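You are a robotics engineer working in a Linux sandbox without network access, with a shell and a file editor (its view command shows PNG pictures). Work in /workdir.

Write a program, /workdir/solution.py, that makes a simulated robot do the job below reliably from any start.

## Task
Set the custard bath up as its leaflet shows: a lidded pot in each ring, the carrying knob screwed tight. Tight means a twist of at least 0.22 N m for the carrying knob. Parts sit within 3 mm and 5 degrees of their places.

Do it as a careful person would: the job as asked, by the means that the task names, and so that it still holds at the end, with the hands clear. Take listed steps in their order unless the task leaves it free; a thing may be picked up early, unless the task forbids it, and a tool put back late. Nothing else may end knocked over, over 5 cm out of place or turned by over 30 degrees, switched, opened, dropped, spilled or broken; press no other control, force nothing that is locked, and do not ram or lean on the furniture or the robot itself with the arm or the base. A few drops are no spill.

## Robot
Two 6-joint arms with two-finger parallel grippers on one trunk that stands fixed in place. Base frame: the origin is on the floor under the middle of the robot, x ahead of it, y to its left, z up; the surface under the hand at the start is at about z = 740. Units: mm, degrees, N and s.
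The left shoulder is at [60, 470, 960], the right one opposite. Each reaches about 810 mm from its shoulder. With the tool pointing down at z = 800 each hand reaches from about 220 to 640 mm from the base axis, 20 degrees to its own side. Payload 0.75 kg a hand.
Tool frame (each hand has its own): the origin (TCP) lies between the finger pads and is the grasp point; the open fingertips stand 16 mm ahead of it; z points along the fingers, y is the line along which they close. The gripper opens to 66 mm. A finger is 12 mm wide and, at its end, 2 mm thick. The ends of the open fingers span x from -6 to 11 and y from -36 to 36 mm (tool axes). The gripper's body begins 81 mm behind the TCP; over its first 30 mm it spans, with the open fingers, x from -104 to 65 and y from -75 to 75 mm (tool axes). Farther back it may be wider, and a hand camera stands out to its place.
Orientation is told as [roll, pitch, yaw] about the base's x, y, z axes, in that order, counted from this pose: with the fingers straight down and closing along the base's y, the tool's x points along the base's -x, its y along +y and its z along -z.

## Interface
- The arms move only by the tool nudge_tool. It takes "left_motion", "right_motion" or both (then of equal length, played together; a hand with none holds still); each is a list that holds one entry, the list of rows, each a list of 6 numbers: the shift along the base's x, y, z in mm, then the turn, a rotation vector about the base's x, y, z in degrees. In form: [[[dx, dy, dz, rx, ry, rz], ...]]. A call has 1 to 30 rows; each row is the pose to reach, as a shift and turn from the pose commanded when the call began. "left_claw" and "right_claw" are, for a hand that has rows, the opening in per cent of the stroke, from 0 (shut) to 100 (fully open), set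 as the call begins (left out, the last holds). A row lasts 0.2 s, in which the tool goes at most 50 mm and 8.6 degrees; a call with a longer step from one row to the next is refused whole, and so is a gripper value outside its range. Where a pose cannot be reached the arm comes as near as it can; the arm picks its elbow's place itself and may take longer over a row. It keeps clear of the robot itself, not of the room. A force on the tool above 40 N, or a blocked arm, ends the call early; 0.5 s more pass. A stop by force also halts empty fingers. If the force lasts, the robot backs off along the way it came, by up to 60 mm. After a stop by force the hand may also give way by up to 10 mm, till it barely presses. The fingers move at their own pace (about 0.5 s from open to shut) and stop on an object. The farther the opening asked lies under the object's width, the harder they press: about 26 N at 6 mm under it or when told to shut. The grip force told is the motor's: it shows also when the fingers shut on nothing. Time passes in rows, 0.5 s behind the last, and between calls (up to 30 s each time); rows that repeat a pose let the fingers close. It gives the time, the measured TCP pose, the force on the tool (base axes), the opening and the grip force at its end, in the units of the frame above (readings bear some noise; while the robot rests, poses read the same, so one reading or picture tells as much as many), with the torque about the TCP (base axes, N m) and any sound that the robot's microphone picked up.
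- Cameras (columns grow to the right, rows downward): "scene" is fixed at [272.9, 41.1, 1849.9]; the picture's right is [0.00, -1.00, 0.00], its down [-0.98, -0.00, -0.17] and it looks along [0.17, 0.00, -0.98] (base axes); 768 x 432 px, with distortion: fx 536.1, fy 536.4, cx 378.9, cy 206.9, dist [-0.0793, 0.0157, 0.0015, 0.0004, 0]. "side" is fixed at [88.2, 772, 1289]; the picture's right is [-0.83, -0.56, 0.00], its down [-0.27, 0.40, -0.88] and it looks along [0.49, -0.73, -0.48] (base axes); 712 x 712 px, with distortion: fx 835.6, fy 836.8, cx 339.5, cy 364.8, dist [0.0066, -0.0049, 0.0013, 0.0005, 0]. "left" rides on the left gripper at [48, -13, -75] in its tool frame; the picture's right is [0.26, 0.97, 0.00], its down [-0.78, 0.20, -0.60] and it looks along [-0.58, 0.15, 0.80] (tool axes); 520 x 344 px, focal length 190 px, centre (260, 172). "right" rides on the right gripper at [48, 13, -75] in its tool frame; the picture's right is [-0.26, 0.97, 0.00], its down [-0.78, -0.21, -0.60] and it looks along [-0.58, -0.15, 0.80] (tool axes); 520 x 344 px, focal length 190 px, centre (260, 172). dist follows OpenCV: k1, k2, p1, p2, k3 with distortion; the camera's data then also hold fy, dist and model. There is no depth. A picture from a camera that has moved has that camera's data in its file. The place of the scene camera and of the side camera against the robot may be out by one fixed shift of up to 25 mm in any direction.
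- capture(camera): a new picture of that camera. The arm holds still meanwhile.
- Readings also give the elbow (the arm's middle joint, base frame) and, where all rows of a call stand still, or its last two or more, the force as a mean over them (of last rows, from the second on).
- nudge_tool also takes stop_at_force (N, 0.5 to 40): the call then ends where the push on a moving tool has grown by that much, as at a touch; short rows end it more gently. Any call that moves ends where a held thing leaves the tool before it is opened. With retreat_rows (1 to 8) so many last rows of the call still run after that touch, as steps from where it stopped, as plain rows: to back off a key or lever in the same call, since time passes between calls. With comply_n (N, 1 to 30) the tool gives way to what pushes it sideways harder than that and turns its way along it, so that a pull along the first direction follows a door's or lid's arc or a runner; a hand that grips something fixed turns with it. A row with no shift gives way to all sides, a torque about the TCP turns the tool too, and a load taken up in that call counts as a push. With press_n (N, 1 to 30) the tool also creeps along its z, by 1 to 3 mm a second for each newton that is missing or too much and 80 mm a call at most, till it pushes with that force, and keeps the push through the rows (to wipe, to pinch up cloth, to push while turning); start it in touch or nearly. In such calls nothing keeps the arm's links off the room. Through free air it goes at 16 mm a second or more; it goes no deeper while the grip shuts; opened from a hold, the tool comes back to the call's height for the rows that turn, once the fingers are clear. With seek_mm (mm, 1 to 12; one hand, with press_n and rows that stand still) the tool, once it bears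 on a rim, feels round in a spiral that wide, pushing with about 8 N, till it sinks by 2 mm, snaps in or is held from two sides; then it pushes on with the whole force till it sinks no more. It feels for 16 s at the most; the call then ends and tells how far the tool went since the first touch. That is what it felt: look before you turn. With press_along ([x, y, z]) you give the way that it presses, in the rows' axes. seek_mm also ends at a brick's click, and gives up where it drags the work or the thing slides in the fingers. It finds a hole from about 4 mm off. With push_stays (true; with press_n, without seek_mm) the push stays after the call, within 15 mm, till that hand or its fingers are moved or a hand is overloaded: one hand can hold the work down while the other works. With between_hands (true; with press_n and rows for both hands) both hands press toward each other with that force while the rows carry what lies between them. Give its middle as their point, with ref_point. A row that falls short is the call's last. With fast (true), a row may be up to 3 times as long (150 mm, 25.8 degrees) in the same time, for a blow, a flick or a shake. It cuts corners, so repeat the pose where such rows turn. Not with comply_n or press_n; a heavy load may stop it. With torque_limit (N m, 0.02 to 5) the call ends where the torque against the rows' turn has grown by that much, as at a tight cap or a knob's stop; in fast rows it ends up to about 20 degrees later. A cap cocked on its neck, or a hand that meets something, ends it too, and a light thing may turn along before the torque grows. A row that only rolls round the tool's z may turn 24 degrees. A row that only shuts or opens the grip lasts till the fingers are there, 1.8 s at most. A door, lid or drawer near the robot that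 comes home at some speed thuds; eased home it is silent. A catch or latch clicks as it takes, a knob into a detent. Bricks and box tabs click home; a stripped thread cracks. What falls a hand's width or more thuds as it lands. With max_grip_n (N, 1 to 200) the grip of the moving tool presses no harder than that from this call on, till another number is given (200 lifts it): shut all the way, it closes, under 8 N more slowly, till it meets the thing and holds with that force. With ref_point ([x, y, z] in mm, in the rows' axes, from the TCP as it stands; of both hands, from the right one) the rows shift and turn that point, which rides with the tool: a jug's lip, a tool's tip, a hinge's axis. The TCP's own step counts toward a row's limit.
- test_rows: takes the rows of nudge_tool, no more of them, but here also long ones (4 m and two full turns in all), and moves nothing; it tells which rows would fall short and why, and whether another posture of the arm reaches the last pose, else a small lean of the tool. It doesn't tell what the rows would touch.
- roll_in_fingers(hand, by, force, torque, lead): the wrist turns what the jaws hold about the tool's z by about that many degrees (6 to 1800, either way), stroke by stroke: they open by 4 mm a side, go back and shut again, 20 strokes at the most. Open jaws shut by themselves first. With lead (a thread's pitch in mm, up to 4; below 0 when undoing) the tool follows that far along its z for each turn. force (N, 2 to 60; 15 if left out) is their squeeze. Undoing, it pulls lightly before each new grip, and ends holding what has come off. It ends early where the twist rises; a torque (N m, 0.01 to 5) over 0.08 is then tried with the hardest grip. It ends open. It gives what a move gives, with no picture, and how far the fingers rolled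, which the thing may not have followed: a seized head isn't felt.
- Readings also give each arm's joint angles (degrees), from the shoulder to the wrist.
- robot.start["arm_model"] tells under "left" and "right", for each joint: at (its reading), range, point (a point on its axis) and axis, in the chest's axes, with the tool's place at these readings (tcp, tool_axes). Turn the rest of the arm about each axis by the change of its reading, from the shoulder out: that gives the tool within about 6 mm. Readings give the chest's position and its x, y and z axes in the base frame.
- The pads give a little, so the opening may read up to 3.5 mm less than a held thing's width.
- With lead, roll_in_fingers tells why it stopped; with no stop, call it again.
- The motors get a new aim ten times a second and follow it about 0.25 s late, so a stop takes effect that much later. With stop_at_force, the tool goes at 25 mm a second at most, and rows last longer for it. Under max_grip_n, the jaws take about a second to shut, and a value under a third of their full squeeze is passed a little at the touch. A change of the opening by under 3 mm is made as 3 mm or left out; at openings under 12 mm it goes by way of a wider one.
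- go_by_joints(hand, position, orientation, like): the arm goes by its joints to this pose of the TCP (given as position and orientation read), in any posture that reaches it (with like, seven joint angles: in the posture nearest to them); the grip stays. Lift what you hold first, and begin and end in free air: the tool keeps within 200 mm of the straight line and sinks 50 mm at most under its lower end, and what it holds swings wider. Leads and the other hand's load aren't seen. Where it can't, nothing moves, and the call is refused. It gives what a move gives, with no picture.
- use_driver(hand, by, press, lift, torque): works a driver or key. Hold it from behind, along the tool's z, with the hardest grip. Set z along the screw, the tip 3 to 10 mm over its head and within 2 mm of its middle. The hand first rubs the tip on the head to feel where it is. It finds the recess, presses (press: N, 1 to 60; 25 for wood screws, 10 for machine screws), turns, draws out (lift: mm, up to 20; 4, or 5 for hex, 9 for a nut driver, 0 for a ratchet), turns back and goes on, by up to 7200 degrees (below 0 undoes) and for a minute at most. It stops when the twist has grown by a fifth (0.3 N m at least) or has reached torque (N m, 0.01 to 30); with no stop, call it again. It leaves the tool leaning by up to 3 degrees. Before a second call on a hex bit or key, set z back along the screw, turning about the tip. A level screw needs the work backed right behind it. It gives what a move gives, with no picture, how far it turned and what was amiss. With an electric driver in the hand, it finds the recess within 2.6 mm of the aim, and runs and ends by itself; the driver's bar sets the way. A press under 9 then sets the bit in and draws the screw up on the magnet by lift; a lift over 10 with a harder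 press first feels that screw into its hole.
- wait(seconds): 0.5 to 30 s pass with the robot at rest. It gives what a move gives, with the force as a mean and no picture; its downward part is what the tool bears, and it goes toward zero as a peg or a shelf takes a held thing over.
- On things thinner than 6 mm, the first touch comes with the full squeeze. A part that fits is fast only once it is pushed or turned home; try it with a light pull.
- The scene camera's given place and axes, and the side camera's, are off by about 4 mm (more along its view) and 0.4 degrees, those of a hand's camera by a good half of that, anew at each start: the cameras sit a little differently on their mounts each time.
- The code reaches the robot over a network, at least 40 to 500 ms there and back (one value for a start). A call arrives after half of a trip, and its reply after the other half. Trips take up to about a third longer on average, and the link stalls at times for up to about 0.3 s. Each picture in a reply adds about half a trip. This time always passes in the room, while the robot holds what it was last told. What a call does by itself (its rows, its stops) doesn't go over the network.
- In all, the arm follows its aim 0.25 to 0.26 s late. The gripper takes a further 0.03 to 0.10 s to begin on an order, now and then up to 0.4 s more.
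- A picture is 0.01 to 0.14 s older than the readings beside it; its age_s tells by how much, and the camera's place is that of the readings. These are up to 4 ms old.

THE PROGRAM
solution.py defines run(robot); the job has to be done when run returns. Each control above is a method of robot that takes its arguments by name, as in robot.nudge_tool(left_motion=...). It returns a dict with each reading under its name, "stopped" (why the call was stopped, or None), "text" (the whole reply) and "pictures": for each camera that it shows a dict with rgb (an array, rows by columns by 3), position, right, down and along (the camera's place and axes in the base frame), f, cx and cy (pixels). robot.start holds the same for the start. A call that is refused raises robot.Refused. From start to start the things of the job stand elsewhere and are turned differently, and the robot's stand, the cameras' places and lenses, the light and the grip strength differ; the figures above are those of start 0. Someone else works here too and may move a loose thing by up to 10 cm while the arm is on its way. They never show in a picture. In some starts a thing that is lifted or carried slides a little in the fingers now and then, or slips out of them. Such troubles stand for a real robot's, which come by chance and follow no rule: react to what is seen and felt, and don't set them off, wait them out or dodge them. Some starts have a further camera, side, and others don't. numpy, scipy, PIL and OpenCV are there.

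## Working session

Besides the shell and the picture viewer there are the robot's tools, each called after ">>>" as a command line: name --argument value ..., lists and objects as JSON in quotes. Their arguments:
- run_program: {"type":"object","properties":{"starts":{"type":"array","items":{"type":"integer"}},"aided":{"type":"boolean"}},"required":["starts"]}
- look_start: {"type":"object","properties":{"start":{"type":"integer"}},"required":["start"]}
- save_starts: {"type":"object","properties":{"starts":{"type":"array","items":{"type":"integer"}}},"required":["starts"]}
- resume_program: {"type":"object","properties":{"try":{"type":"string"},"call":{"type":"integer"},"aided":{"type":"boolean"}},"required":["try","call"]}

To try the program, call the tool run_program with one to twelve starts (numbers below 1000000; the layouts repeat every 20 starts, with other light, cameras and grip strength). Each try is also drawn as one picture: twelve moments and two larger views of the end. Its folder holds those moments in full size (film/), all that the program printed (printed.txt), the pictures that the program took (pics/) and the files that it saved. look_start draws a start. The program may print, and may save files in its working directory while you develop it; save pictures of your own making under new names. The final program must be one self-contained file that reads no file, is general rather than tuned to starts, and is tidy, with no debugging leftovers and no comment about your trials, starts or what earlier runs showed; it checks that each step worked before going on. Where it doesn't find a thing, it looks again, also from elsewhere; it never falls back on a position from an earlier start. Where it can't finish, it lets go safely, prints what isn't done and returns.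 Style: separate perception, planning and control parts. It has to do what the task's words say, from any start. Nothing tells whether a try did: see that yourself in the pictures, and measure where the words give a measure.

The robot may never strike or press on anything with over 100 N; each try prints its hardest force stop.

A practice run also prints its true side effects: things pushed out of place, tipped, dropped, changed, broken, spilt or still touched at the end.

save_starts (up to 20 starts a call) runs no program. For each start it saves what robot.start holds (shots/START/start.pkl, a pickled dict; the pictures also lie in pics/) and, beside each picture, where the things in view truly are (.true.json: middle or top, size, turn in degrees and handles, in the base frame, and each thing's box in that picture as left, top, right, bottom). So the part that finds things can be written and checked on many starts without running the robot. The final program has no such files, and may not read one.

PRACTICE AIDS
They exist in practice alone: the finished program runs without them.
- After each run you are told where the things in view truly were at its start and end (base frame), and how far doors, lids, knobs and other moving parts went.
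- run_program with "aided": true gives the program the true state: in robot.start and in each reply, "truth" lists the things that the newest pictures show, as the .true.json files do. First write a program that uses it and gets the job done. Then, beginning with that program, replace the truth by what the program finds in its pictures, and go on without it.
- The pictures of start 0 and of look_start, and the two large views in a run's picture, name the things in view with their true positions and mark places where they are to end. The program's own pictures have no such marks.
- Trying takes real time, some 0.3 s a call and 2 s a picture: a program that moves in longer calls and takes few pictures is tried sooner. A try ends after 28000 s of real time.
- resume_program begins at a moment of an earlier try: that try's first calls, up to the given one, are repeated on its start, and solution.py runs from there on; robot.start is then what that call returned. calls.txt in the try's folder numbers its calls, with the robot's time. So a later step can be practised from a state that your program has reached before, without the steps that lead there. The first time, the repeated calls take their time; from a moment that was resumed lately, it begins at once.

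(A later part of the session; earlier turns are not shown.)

View /workdir/dev/ovs.png

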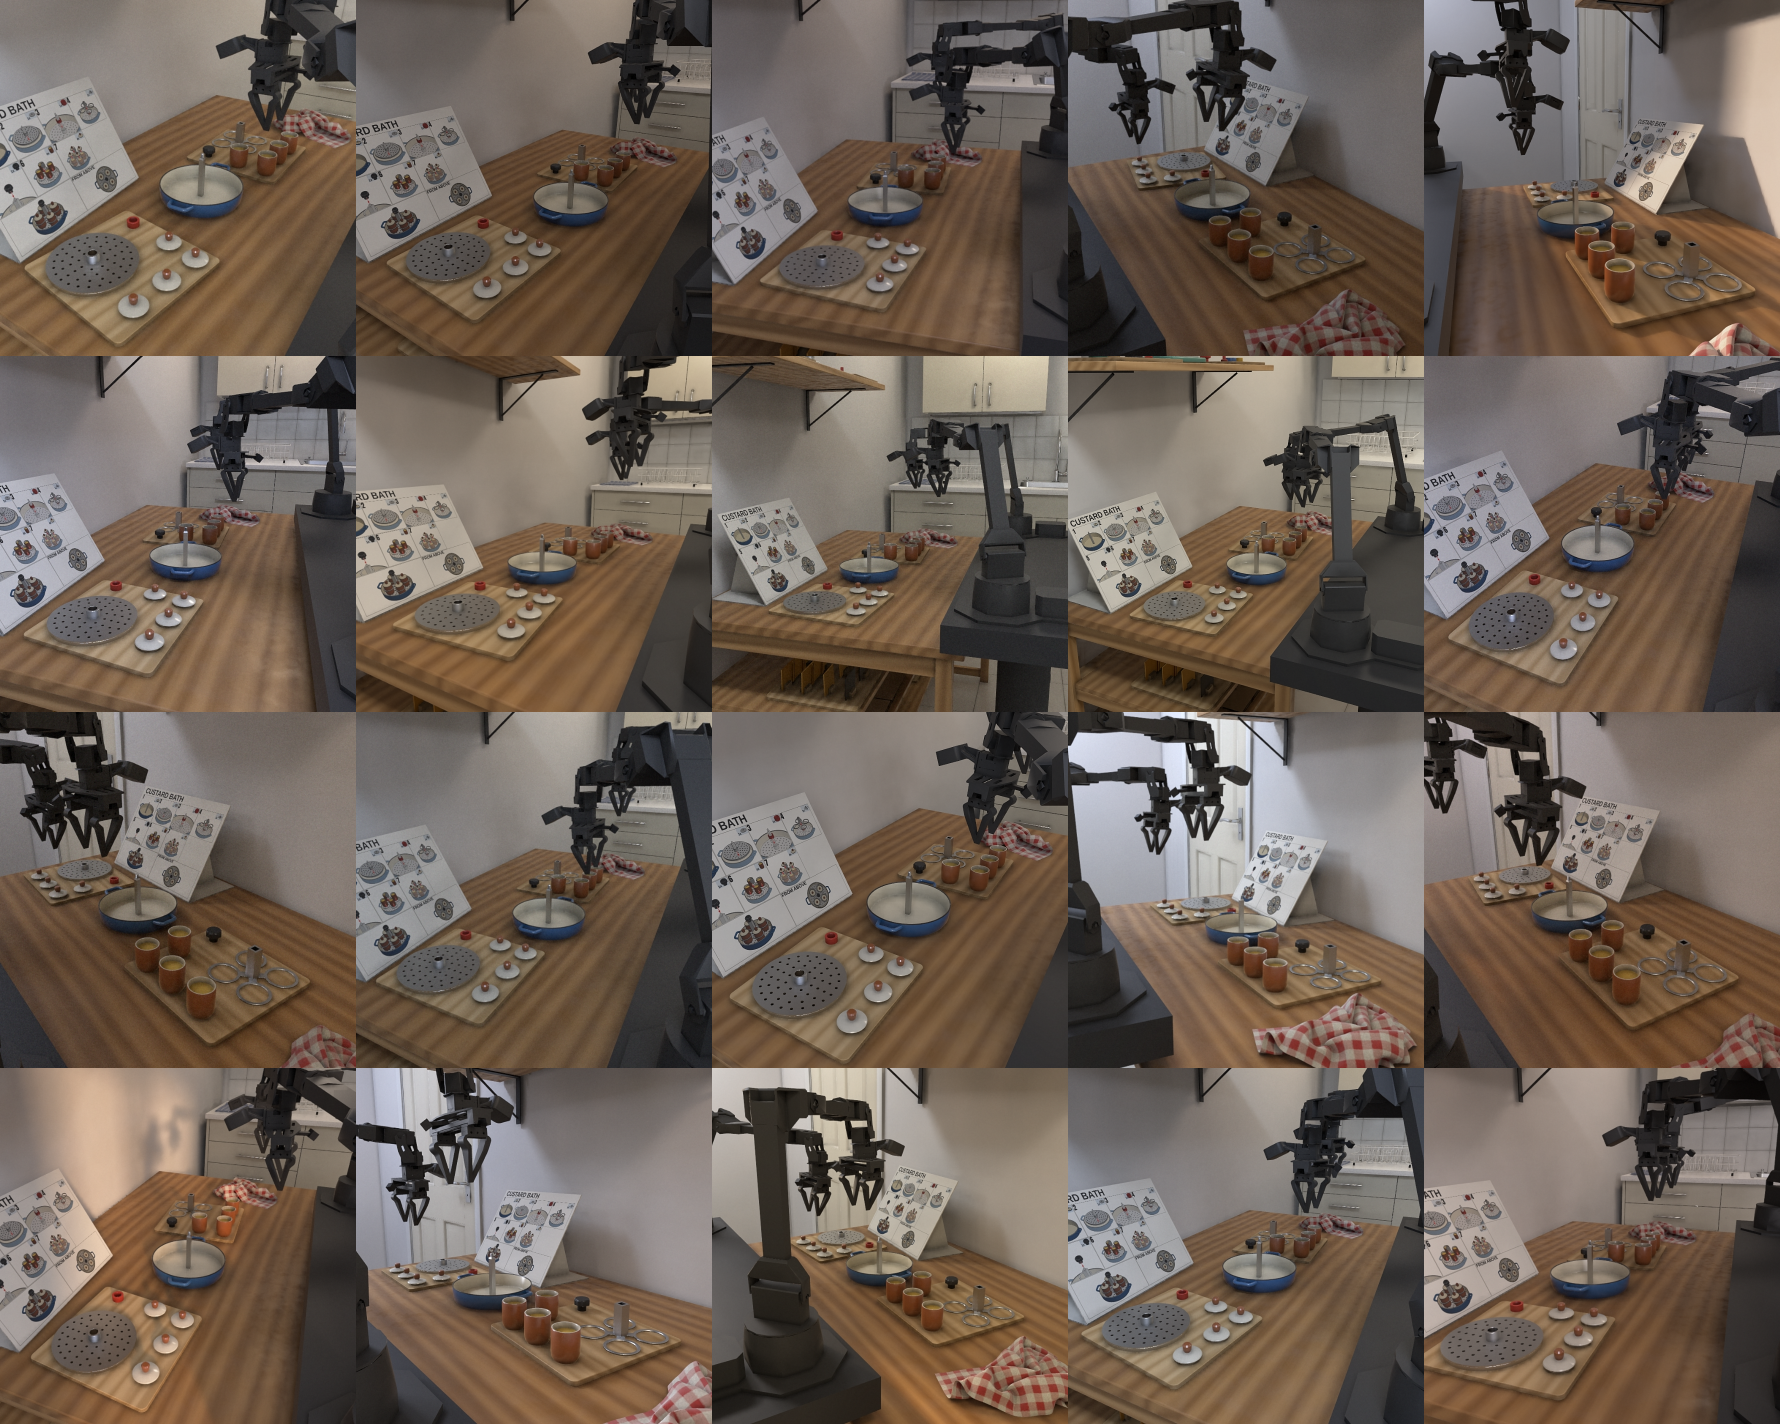

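```bash
cd /workdir; cat > dev/crop.py <<'E'
import sys, cv2
# crop.py in out x0 y0 x1 y1 scale
im=cv2.imread(sys.argv[1]); x0,y0,x1,y1=map(int,sys.argv[3:7]); s=float(sys.argv[7])
cv2.imwrite(sys.argv[2],cv2.resize(im[y0:y1,x0:x1],None,fx=s,fy=s,interpolation=cv2.INTER_CUBIC))
E
python3 dev/crop.py shots/12/pics/000_side.png dev/a.png 0 150 300 540 3.5
python3 dev/crop.py shots/5/pics/000_scene.png dev/b.png 60 10 340 220 5
python3 dev/crop.py shots/4/pics/000_side.png dev/c.png 200 330 700 680 3
```

```text
(no output)
```

View /workdir/dev/a.png

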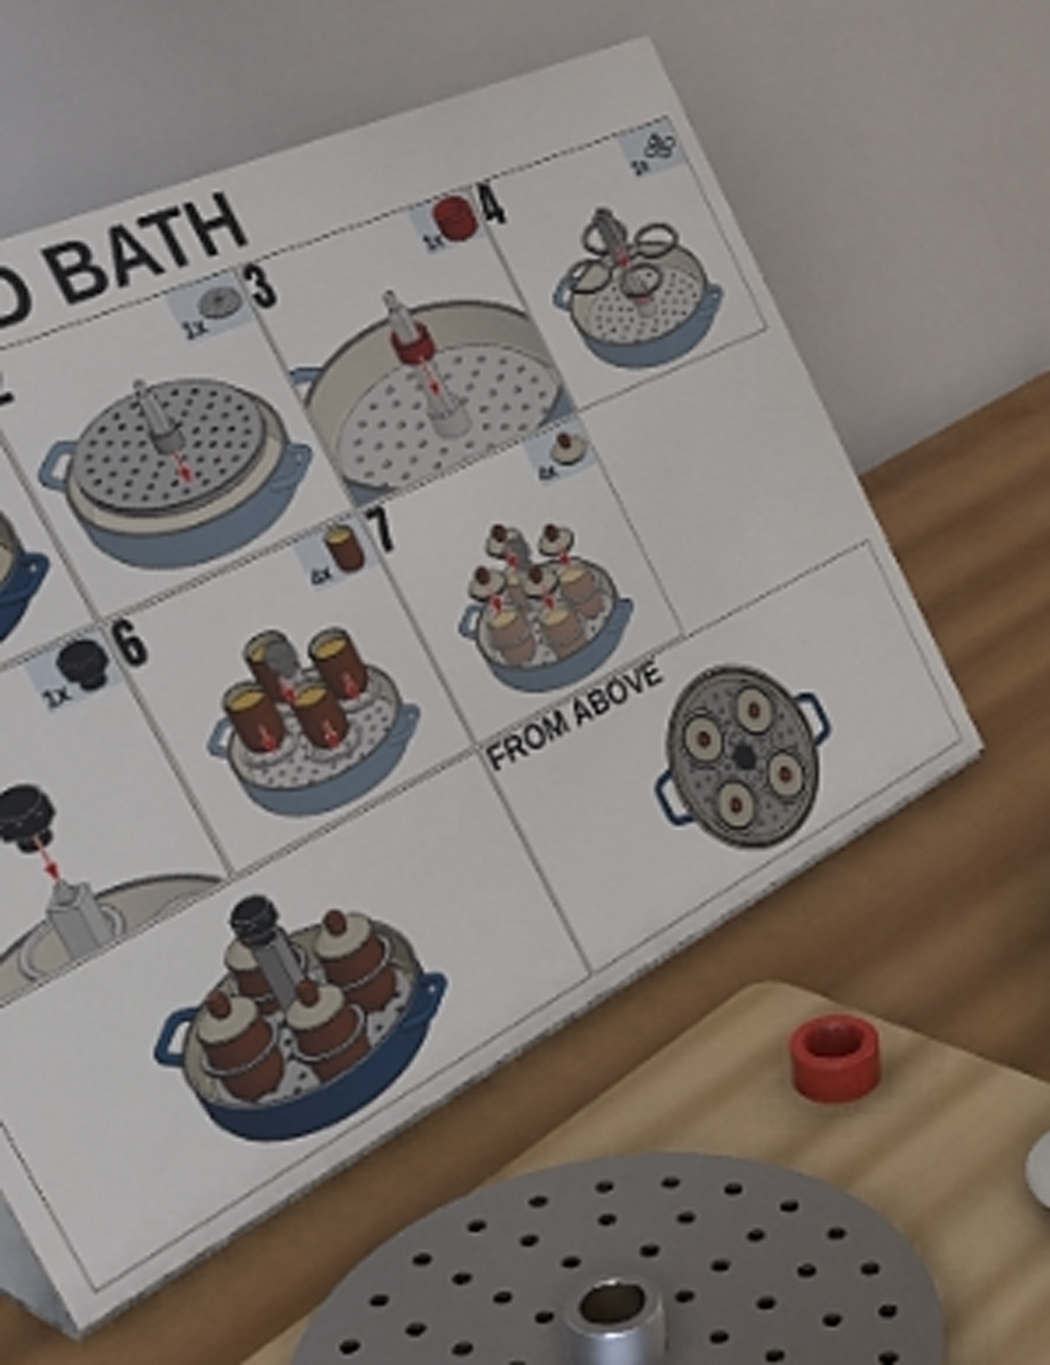

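View /workdir/dev/b.png

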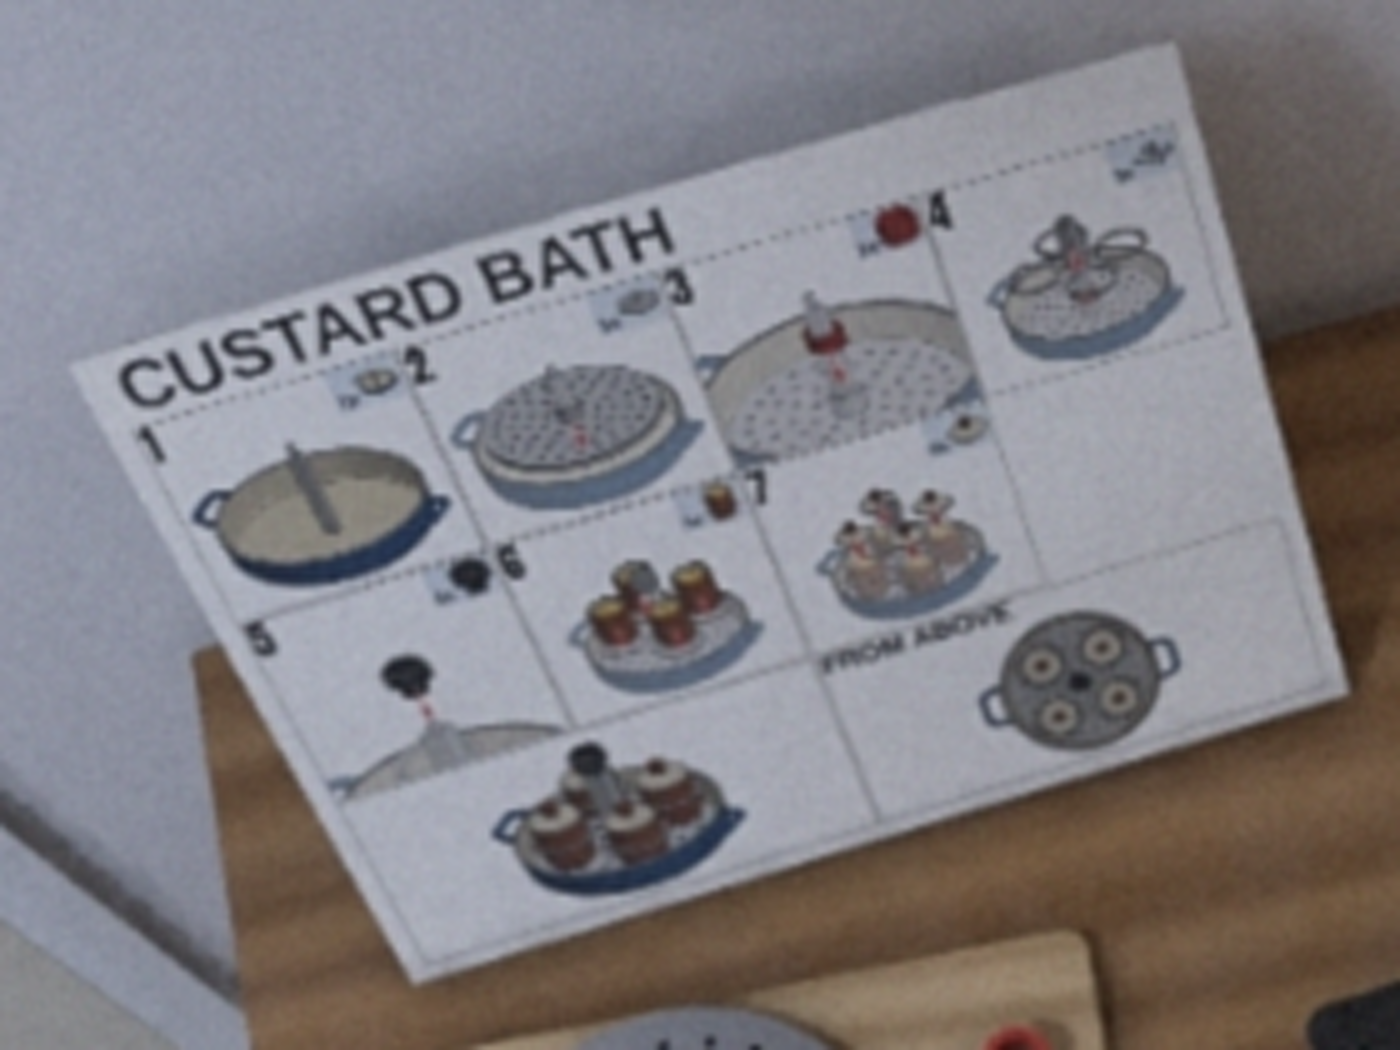

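View /workdir/dev/c.png

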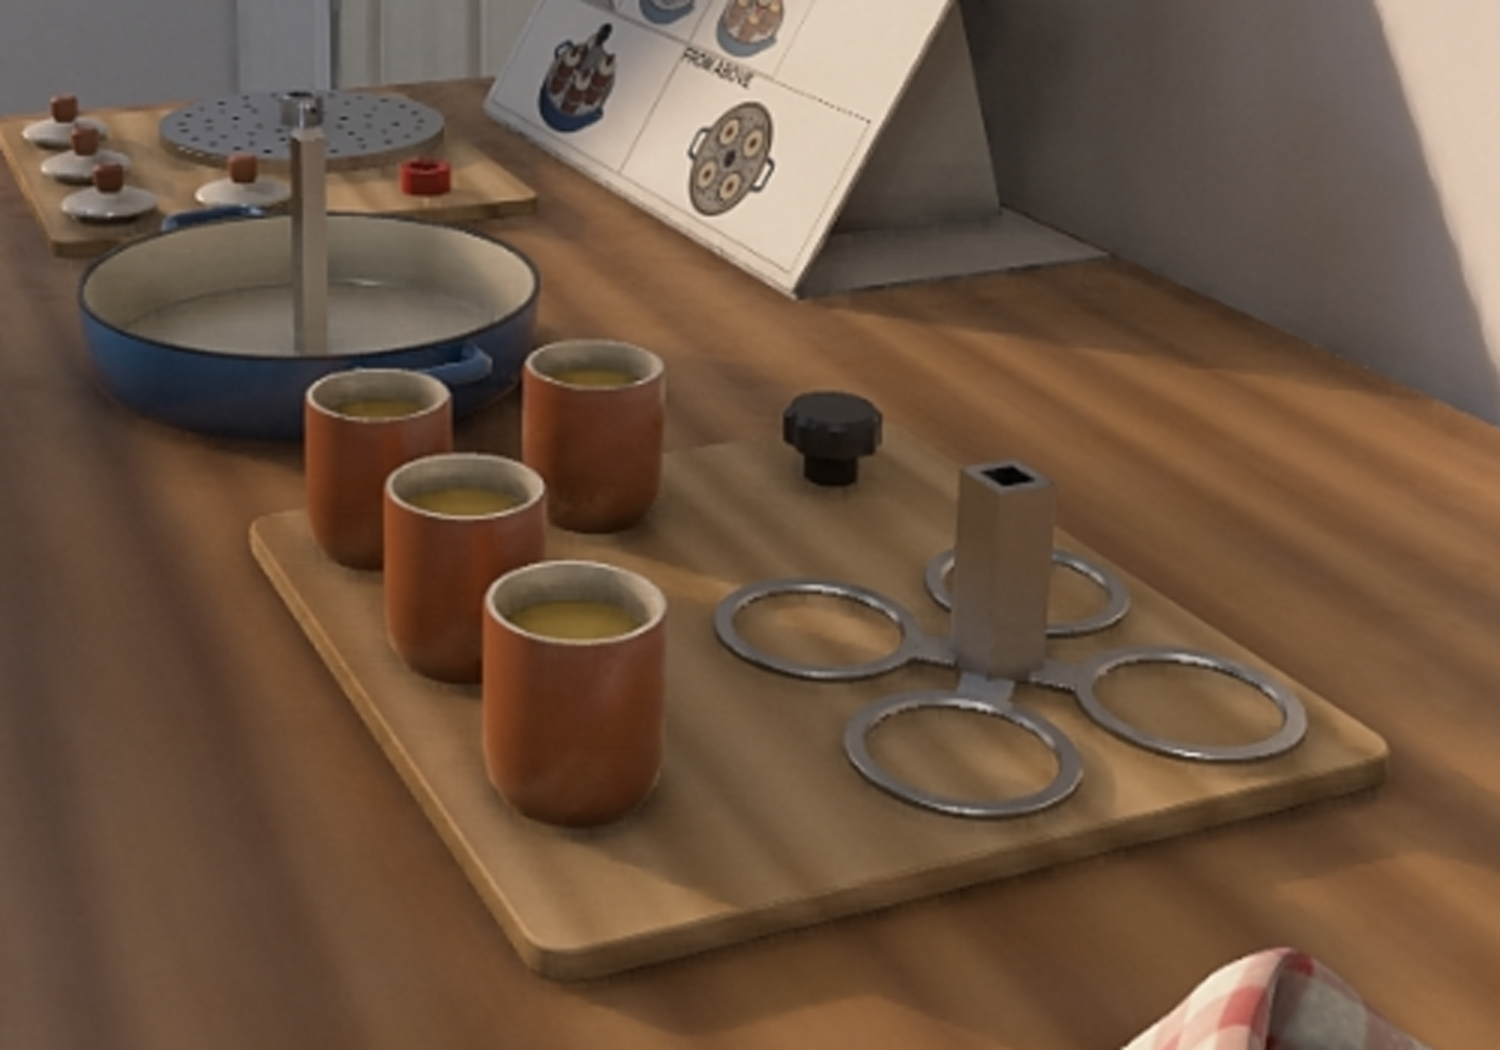

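```bash
cd /workdir
cat > dev/base.py <<'E'
import numpy as np, pickle
from scipy.spatial.transform import Rotation as Rot
R0=np.diag([-1.,1,-1])
LOG=[]
def rot(rpy): return Rot.from_euler('xyz',rpy,degrees=True).as_matrix()@R0
class Bot:
    def __init__(s,robot):
        s.r=robot; s.last=robot.start
    def pose(s,h): return np.array(s.last[h+'_position'],float), rot(s.last[h+'_orientation'])
    def call(s,name,tag='',**k):
        r=getattr(s.r,name)(**k)
        if 'left_position' in r: s.last=r
        LOG.append((name,tag,k,r))
        return r
    def rel(s,h,d,rv=(0,0,0),step=35,hold=1,tag='',**k):
        d=np.array(d,float); rv=np.array(rv,float)
        n=int(max(1,np.ceil(np.linalg.norm(d)/step),np.ceil(np.linalg.norm(rv)/7)))
        rows=[list(np.r_[d,rv]*(i+1)/n) for i in range(n)]
        rows+= [rows[-1]]*hold
        return s.call('nudge_tool',tag,**{h+'_motion':[[list(map(float,x)) for x in rows]]},**k)
    def goto(s,h,p,rpy=(0,0,0),it=1,**k):
        for i in range(it):
            p0,Q=s.pose(h)
            r=s.rel(h,np.array(p)-p0,Rot.from_matrix(rot(rpy)@Q.T).as_rotvec(degrees=True),**k)
            print(h,'goto',np.round(p,1),rpy,'->',r[h+'_position'],r[h+'_orientation'],r[h+'_wrist_force'],r['stopped'],list(r['pictures']))
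        return r
    def snap(s,c,tag=''):
        return s.call('capture',tag,camera=c)
    def save(s):
        pickle.dump((s.r.start,LOG),open('log.pkl','wb'))
E
cat dev/base.py > solution.py; cat >> solution.py <<'E'
def run(robot):
    b=Bot(robot)
    print(robot.start['truth'])
    try:
        b.goto('left',(300,400,1000)); r=b.goto('right',(300,-400,1000)); print(r['text'])
        r=b.snap('scene'); print(r['text'], list(r))
        T=r['truth']
        if isinstance(T,dict): T=T['things']
        g=lambda n:[np.array(t['centre']) for t in T if n in t['name']]
        pan=g('pan')[0]
        for h,items in (('left',[(g('trivet')[0],(900,840,800)),(g('sleeve')[0],(900,840,795)),(g('lid')[2],(900,840,805)),(pan,(980,930,890))]),
                        ('right',[(g('holder')[0],(930,880,845)),(g('knob')[0],(900,850,810)),(g('custard pot')[2],(930,880,840)),(pan,(980,930,890))])):
            for c,zs in items:
                for z in zs:
                    b.goto(h,(c[0],c[1],z),it=2); b.snap(h)
                b.snap('side')
                b.goto(h,(c[0],c[1],980))
            b.goto(h,(300,400 if h=='left' else -400,1000))
    finally:
        b.save()
E
```

```text
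(no output)
```

>>> run_program --starts '[0]' --aided true

```text
start 0: the program ran to its end; ended at 109 s after 93 calls; force stops 1, the hardest at 44 N; side effects: none; picture: runs/003_start0/film.png
truly, at the start (base frame, mm): water bath pan middle [546.0, -28.0, 802.0], turned -86.0 degrees; perforated steel trivet middle [584.0, 329.0, 764.0], turned -98.0 degrees; spacer sleeve middle [601.0, 181.0, 757.0], turned -98.0 degrees; four-ring pot holder middle [610.0, -385.0, 783.0], turned -90.0 degrees; custard pot middle [540.0, -230.0, 779.0], turned -90.0 degrees; pot lid middle [494.0, 195.0, 765.0], turned -98.0 degrees; custard pot middle [455.0, -230.0, 779.0], turned -90.0 degrees; pot lid middle [420.0, 210.0, 765.0], turned -98.0 degrees; custard pot middle [455.0, -315.0, 779.0], turned -90.0 degrees; pot lid middle [431.0, 294.0, 765.0], turned -98.0 degrees; custard pot middle [455.0, -400.0, 779.0], turned -90.0 degrees; pot lid middle [443.0, 378.0, 765.0], turned -98.0 degrees; carrying knob middle [640.0, -235.0, 764.0], turned -90.0 degrees; pot board middle [555.0, -330.0, 745.0], turned -90.0 degrees; trivet board middle [536.0, 295.0, 745.0], turned -98.0 degrees
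truly, at the end (base frame, mm): water bath pan middle [546.0, -28.0, 802.0], turned -86.0 degrees; perforated steel trivet middle [584.0, 329.0, 764.0], turned -98.0 degrees; spacer sleeve middle [601.0, 181.0, 757.0], turned -98.0 degrees; four-ring pot holder middle [610.0, -385.0, 783.0], turned -90.0 degrees; custard pot middle [540.0, -230.0, 779.0], turned -90.0 degrees; pot lid middle [494.0, 195.0, 765.0], turned -98.0 degrees; custard pot middle [455.0, -230.0, 779.0], turned -90.0 degrees; pot lid middle [420.0, 210.0, 765.0], turned -98.0 degrees; custard pot middle [455.0, -315.0, 779.0], turned -90.0 degrees; pot lid middle [431.0, 294.0, 765.0], turned -98.0 degrees; custard pot middle [455.0, -400.0, 779.0], turned -90.0 degrees; pot lid middle [443.0, 378.0, 765.0], turned -98.0 degrees; carrying knob middle [640.0, -235.0, 764.0], turned -90.0 degrees; trivet board middle [536.0, 295.0, 745.0], turned -98.0 degrees; pot board middle [555.0, -330.0, 745.0], turned -90.0 degrees; checked napkin middle [475.0, -644.0, 758.0], its own corners [[512.0, -611.0, 741.0], [571.0, -702.0, 741.0], [487.0, -741.0, 741.0], [345.0, -535.0, 741.0]], 28% lying open
o [ 610. -385.  980.] (0, 0, 0) -> [611.6, -383.4, 980.1] [0.0, 0.4, 0.2] [-25.2, -4.1, -6.9] None []
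right goto [ 640. -235.  900.] (0, 0, 0) -> [617.1, -340.6, 954.7] [-0.2, 0.5, 0.5] [-7.2, -1.1, 0.3] None []
right goto [ 640. -235.  900.] (0, 0, 0) -> [618.3, -335.4, 950.9] [-0.2, 0.2, 0.1] [-5.4, -1.1, 1.4] None []
right goto [ 640. -235.  850.] (0, 0, 0) -> [618.8, -321.9, 937.7] [-0.2, 0.3, 0.2] [-3.4, -1.7, 3.0] None []
right goto [ 640. -235.  850.] (0, 0, 0) -> [621.8, -315.6, 935.1] [0.0, -0.7, -0.1] [-1.1, -0.9, 3.1] None []
right goto [ 640. -235.  810.] (0, 0, 0) -> [621.5, -290.0, 868.7] [-0.6, 1.6, 0.1] [15.8, 5.1, -5.3] None []
right goto [ 640. -235.  810.] (0, 0, 0) -> [625.1, -285.7, 877.3] [-0.1, -0.1, -0.1] [-9.2, -3.0, 1.3] None []
right goto [ 640. -235.  980.] (0, 0, 0) -> [625.0, -285.1, 878.2] [-0.1, -0.2, -0.2] [-2.7, -1.5, 0.4] None []
right goto [ 455. -315.  930.] (0, 0, 0) -> [454.2, -313.1, 927.8] [-0.4, 0.5, -0.2] [15.1, 6.0, -0.7] None []
right goto [ 455. -315.  930.] (0, 0, 0) -> [453.6, -312.8, 930.8] [-0.1, 0.2, 0.4] [14.5, 5.9, -0.7] None []
right goto [ 455. -315.  880.] (0, 0, 0) -> [455.1, -313.8, 892.7] [0.6, -1.5, 0.1] [1.2, 1.5, 4.8] None []
right goto [ 455. -315.  880.] (0, 0, 0) -> [452.7, -314.8, 876.6] [-0.1, 0.4, -0.1] [-6.0, -1.1, 2.4] None []
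right goto [ 455. -315.  840.] (0, 0, 0) -> [458.2, -315.7, 842.0] [0.2, -0.3, 0.0] [2.5, 1.7, 5.7] None []
right goto [ 455. -315.  840.] (0, 0, 0) -> [453.9, -317.4, 836.9] [0.0, 0.0, 0.0] [5.2, 1.4, 3.0] None []
right goto [ 455. -315.  980.] (0, 0, 0) -> [454.4, -315.3, 968.5] [-0.6, 1.8, 0.0] [0.2, -0.5, -7.7] None []
right goto [546. -28. 980.] (0, 0, 0) -> [512.7, -132.8, 983.8] [-0.1, -0.6, 0.0] [-7.4, -4.0, 0.5] None []
right goto [546. -28. 980.] (0, 0, 0) -> [513.1, -132.4, 983.0] [0.0, -0.6, -0.1] [0.2, 1.3, 0.8] None []
right goto [546. -28. 930.] (0, 0, 0) -> [513.3, -132.3, 983.3] [0.0, -0.7, -0.1] [-4.5, -3.4, 1.6] None []
right goto [546. -28. 930.] (0, 0, 0) -> [513.3, -132.2, 983.0] [0.0, -0.7, -0.1] [-2.8, -2.5, 2.3] None []
right goto [546. -28. 890.] (0, 0, 0) -> [512.8, -129.3, 975.8] [-0.3, -0.3, 0.0] [2.7, 0.3, 0.9] None []
right goto [546. -28. 890.] (0, 0, 0) -> [512.5, -126.4, 973.0] [-0.2, -0.5, 0.0] [-3.4, -3.1, 0.7] None []
right goto [546. -28. 980.] (0, 0, 0) -> [512.5, -126.1, 975.4] [0.0, -0.7, -0.1] [-2.9, -2.3, 2.7] None []
right goto [ 300 -400 1000] (0, 0, 0) -> [297.3, -397.7, 1002.0] [0.3, -0.7, 0.0] [9.7, 3.4, 2.0] None []
```

```bash
cd /workdir; ls runs/003_start0 runs/003_start0/pics | head -40; tail -n +2 runs/003_start0/printed.txt | cut -c1-220 | head -100; python3 -c "
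import pickle
s,L=pickle.load(open('runs/003_start0/log.pkl','rb'))
for n,t,k,r in L:
    if n=='nudge_tool':
        x=[l for l in r['text'].split('\n') if not l.startswith(('left_','right_','chest','clock'))]
        if x or r['stopped']: print(r['clock'],x,r['stopped'])
" | cut -c1-400 | head -30
```

```text
runs/003_start0:
calls.txt
film
film.png
log.pkl
pics
printed.txt
solution.py

runs/003_start0/pics:
000_left.json
000_left.png
000_right.json
000_right.png
000_scene.json
000_scene.png
000_side.json
000_side.png
004_scene.json
004_scene.png
007_left.json
007_left.png
011_left.json
011_left.png
014_left.json
014_left.png
015_side.json
015_side.png
021_left.json
021_left.png
024_left.json
024_left.png
028_left.json
028_left.png
029_side.json
029_side.png
034_left.json
034_left.png
037_left.json
037_left.png
left goto [ 300  400 1000] (0, 0, 0) -> [300.2, 399.3, 1006.8] [-0.4, 0.3, 0.0] [8.6, -2.8, 2.9] None []
right goto [ 300 -400 1000] (0, 0, 0) -> [299.2, -398.6, 1003.2] [0.1, 0.7, 0.0] [9.0, 3.1, 4.2] None []
clock: 5.2
left_position: [300.0, 399.3, 1006.6]
left_orientation: [-0.4, 0.3, 0.0]
left_wrist_force: [7.8, -3.1, 1.9]
left_ft_torque: [0.17, 0.18, -0.03]
left_gripper_width: 66.0
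left_grasp_force: 0.1
left_joint angles: [16.0, -19.5, 0.0, 120.3, 0.5, 79.4, 15.8]
left_elbow: [18.1, 481.8, 1263.0]
right_position: [299.2, -398.6, 1003.2]
right_orientation: [0.1, 0.7, 0.0]
right_wrist_force: [9.0, 3.1, 4.2]
right_ft_torque: [-0.17, 0.28, -0.01]
right_gripper_width: 66.0
right_grasp_force: 0.0
right_joint angles: [16.3, -19.1, 0.0, 120.6, 0.3, 79.2, 16.2]
right_elbow: [19.9, -482.2, 1263.1]
right joints allow a turn about the tool's z of: [160.0, -190.0]
chest position: [0.0, -0.0, 960.0]
chest axes: [[1.0, 0.0, 0.0], [0.0, 1.0, 0.0], [0.0, 0.0, 1.0]]
taken ['stopped', 'text', 'taken', 'truth', 'pictures']
left goto [584. 329. 900.] (0, 0, 0) -> [581.1, 331.5, 895.0] [-0.3, 0.1, -0.1] [-8.9, 2.5, 0.8] None []
left goto [584. 329. 900.] (0, 0, 0) -> [583.5, 329.3, 899.6] [-0.2, 0.0, 0.0] [-18.5, 5.9, -1.0] None []
left goto [584. 329. 840.] (0, 0, 0) -> [585.6, 329.1, 844.7] [-0.4, -0.5, 0.0] [1.8, -0.3, 4.3] None []
left goto [584. 329. 840.] (0, 0, 0) -> [583.0, 329.7, 836.7] [0.4, 0.3, 0.0] [-10.1, 2.6, 2.5] None []
left goto [584. 329. 800.] (0, 0, 0) -> [584.9, 328.6, 802.7] [0.1, -0.4, 0.0] [1.5, -1.1, 4.7] None []
left goto [584. 329. 800.] (0, 0, 0) -> [581.8, 328.2, 797.1] [-0.1, 0.3, 0.0] [-11.7, 2.2, 2.2] None []
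left goto [584. 329. 980.] (0, 0, 0) -> [588.8, 327.0, 982.4] [0.2, 0.5, -0.1] [-22.9, 6.0, -6.7] None []
left goto [601. 181. 900.] (0, 0, 0) -> [593.3, 238.2, 926.6] [0.2, 0.2, -0.2] [-2.6, 0.4, 1.4] None []
left goto [601. 181. 900.] (0, 0, 0) -> [593.4, 230.2, 920.3] [0.1, -0.2, 0.1] [1.0, 0.3, -0.2] None []
left goto [601. 181. 840.] (0, 0, 0) -> [594.6, 216.3, 894.6] [0.1, -0.4, 0.2] [0.6, -1.1, 1.0] None []
left goto [601. 181. 840.] (0, 0, 0) -> [595.0, 211.8, 888.0] [0.0, -0.6, 0.1] [-1.4, 0.2, 2.7] None []
left goto [601. 181. 795.] (0, 0, 0) -> [597.6, 197.9, 850.8] [-0.3, -1.0, 0.0] [-12.2, 6.1, 8.3] None []
left goto [601. 181. 795.] (0, 0, 0) -> [600.3, 192.4, 851.3] [-1.1, -2.4, 0.1] [-26.4, 13.7, 15.9] None []
left goto [601. 181. 980.] (0, 0, 0) -> [599.1, 193.0, 852.4] [-0.9, -2.1, 0.1] [-22.3, 11.8, 9.0] None []
left goto [431. 294. 900.] (0, 0, 0) -> [574.3, 206.3, 808.1] [1.4, 2.1, 0.2] [-17.5, 10.0, 1.4] stopped in row 2 (left hand): the force on the tool passed its limit at 44 N (the readings are from after the stop); the co
left goto [431. 294. 900.] (0, 0, 0) -> [431.7, 293.5, 892.8] [0.5, 1.4, -0.1] [12.5, -6.8, -1.8] None []
left goto [431. 294. 840.] (0, 0, 0) -> [431.8, 293.8, 852.2] [-0.8, -1.4, 0.0] [0.6, -1.8, 4.7] None []
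left goto [431. 294. 840.] (0, 0, 0) -> [428.2, 295.5, 837.4] [0.0, 0.3, 0.0] [-5.3, 3.5, 1.4] None []
left goto [431. 294. 805.] (0, 0, 0) -> [432.4, 291.0, 808.6] [0.2, -0.2, 0.1] [-0.4, -0.4, 3.9] None []
left goto [431. 294. 805.] (0, 0, 0) -> [432.1, 293.1, 804.6] [-0.1, -0.4, 0.0] [1.0, -1.8, 4.2] None []
left goto [431. 294. 980.] (0, 0, 0) -> [428.4, 295.9, 966.1] [0.8, 1.8, 0.0] [1.6, -1.2, -5.7] None []
left goto [546. -28. 980.] (0, 0, 0) -> [496.1, 111.2, 978.7] [0.1, -0.1, -0.2] [-8.5, 6.0, -0.9] None []
left goto [546. -28. 980.] (0, 0, 0) -> [496.5, 110.8, 981.0] [-0.1, -0.4, -0.2] [-5.6, 5.2, 0.1] None []
left goto [546. -28. 930.] (0, 0, 0) -> [496.4, 110.8, 980.9] [-0.1, -0.4, -0.1] [-5.6, 4.0, 1.3] None []
left goto [546. -28. 930.] (0, 0, 0) -> [496.3, 110.4, 980.4] [-0.1, -0.4, 0.0] [-4.9, 5.2, 1.1] None []
left goto [546. -28. 890.] (0, 0, 0) -> [496.0, 109.6, 978.1] [0.0, -0.3, -0.1] [-3.7, 4.1, 1.3] None []
left goto [546. -28. 890.] (0, 0, 0) -> [496.8, 107.1, 976.5] [-0.3, -0.6, 0.0] [0.3, 0.5, 3.2] None []
left goto [546. -28. 980.] (0, 0, 0) -> [496.2, 106.1, 975.9] [-0.2, -0.6, 0.0] [-0.7, 1.6, 2.2] None []
left goto [ 300  400 1000] (0, 0, 0) -> [300.5, 399.5, 1003.3] [-0.2, -0.1, 0.0] [8.6, -2.5, 0.8] None []
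right goto [ 610. -385.  930.] (0, 0, 0) -> [609.2, -385.2, 924.0] [0.1, 0.8, 0.0] [-21.6, -3.4, -3.0] None []
right goto [ 610. -385.  930.] (0, 0, 0) -> [610.0, -385.9, 924.9] [-0.1, 0.6, 0.0] [-2.6, -1.1, -0.4] None []
right goto [ 610. -385.  880.] (0, 0, 0) -> [610.5, -385.8, 884.7] [-0.1, -0.6, 0.0] [13.1, 1.3, 2.5] None []
right goto [ 610. -385.  880.] (0, 0, 0) -> [610.7, -385.1, 884.0] [0.1, -0.7, 0.0] [3.2, 0.8, 3.5] None []
right goto [ 610. -385.  845.] (0, 0, 0) -> [610.5, -384.1, 848.0] [0.1, -0.3, 0.0] [5.2, 1.0, 5.7] None []
right goto [ 610. -385.  845.] (0, 0, 0) -> [608.3, -384.2, 841.4] [0.0, 0.5, 0.0] [-12.0, -2.3, 1.9] None []
right goto [ 610. -385.  980.] (0, 0, 0) -> [611.6, -383.4, 980.1] [0.0, 0.4, 0.2] [-25.2, -4.1, -6.9] None []
right goto [ 640. -235.  900.] (0, 0, 0) -> [617.1, -340.6, 954.7] [-0.2, 0.5, 0.5] [-7.2, -1.1, 0.3] None []
right goto [ 640. -235.  900.] (0, 0, 0) -> [618.3, -335.4, 950.9] [-0.2, 0.2, 0.1] [-5.4, -1.1, 1.4] None []
right goto [ 640. -235.  850.] (0, 0, 0) -> [618.8, -321.9, 937.7] [-0.2, 0.3, 0.2] [-3.4, -1.7, 3.0] None []
right goto [ 640. -235.  850.] (0, 0, 0) -> [621.8, -315.6, 935.1] [0.0, -0.7, -0.1] [-1.1, -0.9, 3.1] None []
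right goto [ 640. -235.  810.] (0, 0, 0) -> [621.5, -290.0, 868.7] [-0.6, 1.6, 0.1] [15.8, 5.1, -5.3] None []
right goto [ 640. -235.  810.] (0, 0, 0) -> [625.1, -285.7, 877.3] [-0.1, -0.1, -0.1] [-9.2, -3.0, 1.3] None []
right goto [ 640. -235.  980.] (0, 0, 0) -> [625.0, -285.1, 878.2] [-0.1, -0.2, -0.2] [-2.7, -1.5, 0.4] None []
right goto [ 455. -315.  930.] (0, 0, 0) -> [454.2, -313.1, 927.8] [-0.4, 0.5, -0.2] [15.1, 6.0, -0.7] None []
right goto [ 455. -315.  930.] (0, 0, 0) -> [453.6, -312.8, 930.8] [-0.1, 0.2, 0.4] [14.5, 5.9, -0.7] None []
right goto [ 455. -315.  880.] (0, 0, 0) -> [455.1, -313.8, 892.7] [0.6, -1.5, 0.1] [1.2, 1.5, 4.8] None []
right goto [ 455. -315.  880.] (0, 0, 0) -> [452.7, -314.8, 876.6] [-0.1, 0.4, -0.1] [-6.0, -1.1, 2.4] None []
right goto [ 455. -315.  840.] (0, 0, 0) -> [458.2, -315.7, 842.0] [0.2, -0.3, 0.0] [2.5, 1.7, 5.7] None []
right goto [ 455. -315.  840.] (0, 0, 0) -> [453.9, -317.4, 836.9] [0.0, 0.0, 0.0] [5.2, 1.4, 3.0] None []
right goto [ 455. -315.  980.] (0, 0, 0) -> [454.4, -315.3, 968.5] [-0.6, 1.8, 0.0] [0.2, -0.5, -7.7] None []
right goto [546. -28. 980.] (0, 0, 0) -> [512.7, -132.8, 983.8] [-0.1, -0.6, 0.0] [-7.4, -4.0, 0.5] None []
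right goto [546. -28. 980.] (0, 0, 0) -> [513.1, -132.4, 983.0] [0.0, -0.6, -0.1] [0.2, 1.3, 0.8] None []
right goto [546. -28. 930.] (0, 0, 0) -> [513.3, -132.3, 983.3] [0.0, -0.7, -0.1] [-4.5, -3.4, 1.6] None []
right goto [546. -28. 930.] (0, 0, 0) -> [513.3, -132.2, 983.0] [0.0, -0.7, -0.1] [-2.8, -2.5, 2.3] None []
right goto [546. -28. 890.] (0, 0, 0) -> [512.8, -129.3, 975.8] [-0.3, -0.3, 0.0] [2.7, 0.3, 0.9] None []
right goto [546. -28. 890.] (0, 0, 0) -> [512.5, -126.4, 973.0] [-0.2, -0.5, 0.0] [-3.4, -3.1, 0.7] None []
right goto [546. -28. 980.] (0, 0, 0) -> [512.5, -126.1, 975.4] [0.0, -0.7, -0.1] [-2.9, -2.3, 2.7] None []
right goto [ 300 -400 1000] (0, 0, 0) -> [297.3, -397.7, 1002.0] [0.3, -0.7, 0.0] [9.7, 3.4, 2.0] None []
2.9 ["left joints allow a turn about the tool's z of: [190.0, -160.0]"] None
5.2 ["right joints allow a turn about the tool's z of: [160.0, -190.0]"] None
8.8 ["left joints allow a turn about the tool's z of: [190.0, -160.0]"] None
10.0 ["left joints allow a turn about the tool's z of: [190.0, -160.0]"] None
12.2 ["left joints allow a turn about the tool's z of: [190.0, -160.0]"] None
13.4 ["left joints allow a turn about the tool's z of: [190.0, -160.0]"] None
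15.3 ["left joints allow a turn about the tool's z of: [190.0, -160.0]"] None
16.7 ["left joints allow a turn about the tool's z of: [190.0, -160.0]"] None
20.0 ["left joints allow a turn about the tool's z of: [190.0, -160.0]"] None
21.7 ['left hand out of reach, approached as far as the arm can: row 4 (row 4: the arm is stretched; short by 34.0 mm and 0.0 degrees)', "left joints allow a turn about the tool's z of: [190.0, -150.0]"] None
22.7 ['left hand out of reach, approached as far as the arm can: row 1 (row 1: the arm is stretched; short by 22.0 mm and 0.0 degrees)', "left joints allow a turn about the tool's z of: [200.0, -150.0]"] None
24.4 ['left hand out of reach, approached as far as the arm can: row 2 (row 2: the arm is stretched; short by 33.0 mm and 0.0 degrees)', "left joints allow a turn about the tool's z of: [200.0, -150.0]"] None
25.4 ['left hand out of reach, approached as far as the arm can: row 1 (row 1: the arm is stretched; short by 20.0 mm and 0.0 degrees)', "left joints allow a turn about the tool's z of: [200.0, -150.0]"] None
27.2 ['left hand out of reach, approached as far as the arm can: row 2 (row 2: joint 2 at its end (1 is at the shoulder); short by 18.0 mm and 0.0 degrees)', "left joints allow a turn about the tool's z of: [200.0, -140.0]"] None
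28.3 ['left hand out of reach, approached as far as the arm can: row 1 (row 1: joint 2 at its end (1 is at the shoulder); short by 10.0 mm and 0.0 degrees)', "left joints allow a turn about the tool's z of: [200.0, -140.0]"] None
30.4 ['left hand out of reach, approached as far as the arm can: row 1 (row 1: joint 2 at its end (1 is at the shoulder); short by 22.0 mm and 1.0 degrees)', "left joints allow a turn about the tool's z of: [200.0, -140.0]"] None
31.8 ["left joints allow a turn about the tool's z of: [200.0, -140.0]", 'stops so far: 1, the hardest at 44 N', 'stopped in row 2 (left hand): the force on the tool passed its limit at 44 N (the readings are from after the stop); the commanded pose is now the measured one'] stopped in row 2 (left hand): the force on the tool passed its limit at 44 N (the readings are from after the stop); the com
34.0 ["left joints allow a turn about the tool's z of: [200.0, -150.0]", 'stops so far: 1, the hardest at 44 N'] None
36.0 ["left joints allow a turn about the tool's z of: [200.0, -150.0]", 'stops so far: 1, the hardest at 44 N'] None
37.4 ["left joints allow a turn about the tool's z of: [200.0, -150.0]", 'stops so far: 1, the hardest at 44 N'] None
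39.1 ["left joints allow a turn about the tool's z of: [200.0, -150.0]", 'stops so far: 1, the hardest at 44 N'] None
40.4 ["left joints allow a turn about the tool's z of: [200.0, -150.0]", 'stops so far: 1, the hardest at 44 N'] None
43.8 ["left joints allow a turn about the tool's z of: [200.0, -150.0]", 'stops so far: 1, the hardest at 44 N'] None
46.0 ['left hand out of reach, approached as far as the arm can: row 6 (row 6: the arm is stretched; short by 12.0 mm and 0.0 degrees)', "left joints allow a turn about the tool's z of: [210.0, -130.0]", 'stops so far: 1, the hardest at 44 N'] None
47.0 ['left hand out of reach, approached as far as the arm can: row 1 (row 1: the arm is stretched; short by 29.0 mm and 0.0 degrees)', "left joints allow a turn about the tool's z of: [210.0, -130.0]", 'stops so far: 1, the hardest at 44 N'] None
48.6 ['left hand out of reach, approached as far as the arm can: row 1 (row 1: the arm is stretched; short by 32.0 mm and 0.0 degrees)', "left joints allow a turn about the tool's z of: [210.0, -130.0]", 'stops so far: 1, the hardest at 44 N'] None
49.6 ['left hand out of reach, approached as far as the arm can: row 1 (row 1: the arm is stretched; short by 31.0 mm and 0.0 degrees)', "left joints allow a turn about the tool's z of: [210.0, -130.0]", 'stops so far: 1, the hardest at 44 N'] None
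51.1 ['left hand out of reach, approached as far as the arm can: row 1 (row 1: the arm is stretched; short by 32.0 mm and 0.0 degrees)', "left joints allow a turn about the tool's z of: [210.0, -130.0]", 'stops so far: 1, the hardest at 44 N'] None
52.2 ['left hand out of reach, approached as far as the arm can: row 1 (row 1: the arm is stretched; short by 31.0 mm and 0.0 degrees)', "left joints allow a turn about the tool's z of: [210.0, -130.0]", 'stops so far: 1, the hardest at 44 N'] None
54.2 ['left hand out of reach, approached as far as the arm can: row 1 (row 1: the arm is stretched; short by 29.0 mm and 0.0 degrees)', "left joints allow a turn about the tool's z of: [210.0, -130.0]", 'stops so far: 1, the hardest at 44 N'] None
```

```bash
cd /workdir; cat > dev/mont.py <<'E'
import sys, cv2, numpy as np, os
# mont.py out cols scale files...
out,cols,s=sys.argv[1],int(sys.argv[2]),float(sys.argv[3])
ims=[]
for f in sys.argv[4:]:
    im=cv2.imread(f); im=cv2.resize(im,None,fx=s,fy=s,interpolation=cv2.INTER_CUBIC if s>1 else cv2.INTER_AREA)
    cv2.putText(im,os.path.basename(f)[:-4],(3,14),0,0.5,(0,255,255),1); ims.append(im)
H=max(i.shape[0] for i in ims); W=max(i.shape[1] for i in ims)
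m=np.zeros((H*((len(ims)+cols-1)//cols),W*cols,3),np.uint8)
for k,i in enumerate(ims): m[k//cols*H:k//cols*H+i.shape[0],k%cols*W:k%cols*W+i.shape[1]]=i
cv2.imwrite(out,m)
E
cd runs/003_start0/pics; ls *.png | tr '\n' ' '; python3 ../../../dev/mont.py /workdir/dev/a.png 3 1 007_left.png 011_left.png 014_left.png 034_left.png 037_left.png 04[01]_left.png $(ls *_right.png | sed -n '2,4p;8,10p')
```

```text
000_left.png 000_right.png 000_scene.png 000_side.png 004_scene.png 007_left.png 011_left.png 014_left.png 015_side.png 021_left.png 024_left.png 028_left.png 029_side.png 034_left.png 037_left.png 041_left.png 042_side.png 047_left.png 050_left.png 054_left.png 055_side.png 061_right.png 065_right.png 068_right.png 069_side.png 074_right.png 078_right.png 081_right.png 082_side.png 087_right.png 091_right.png 094_right.png 095_side.png 101_right.png 104_right.png 108_right.png 109_side.png 
```

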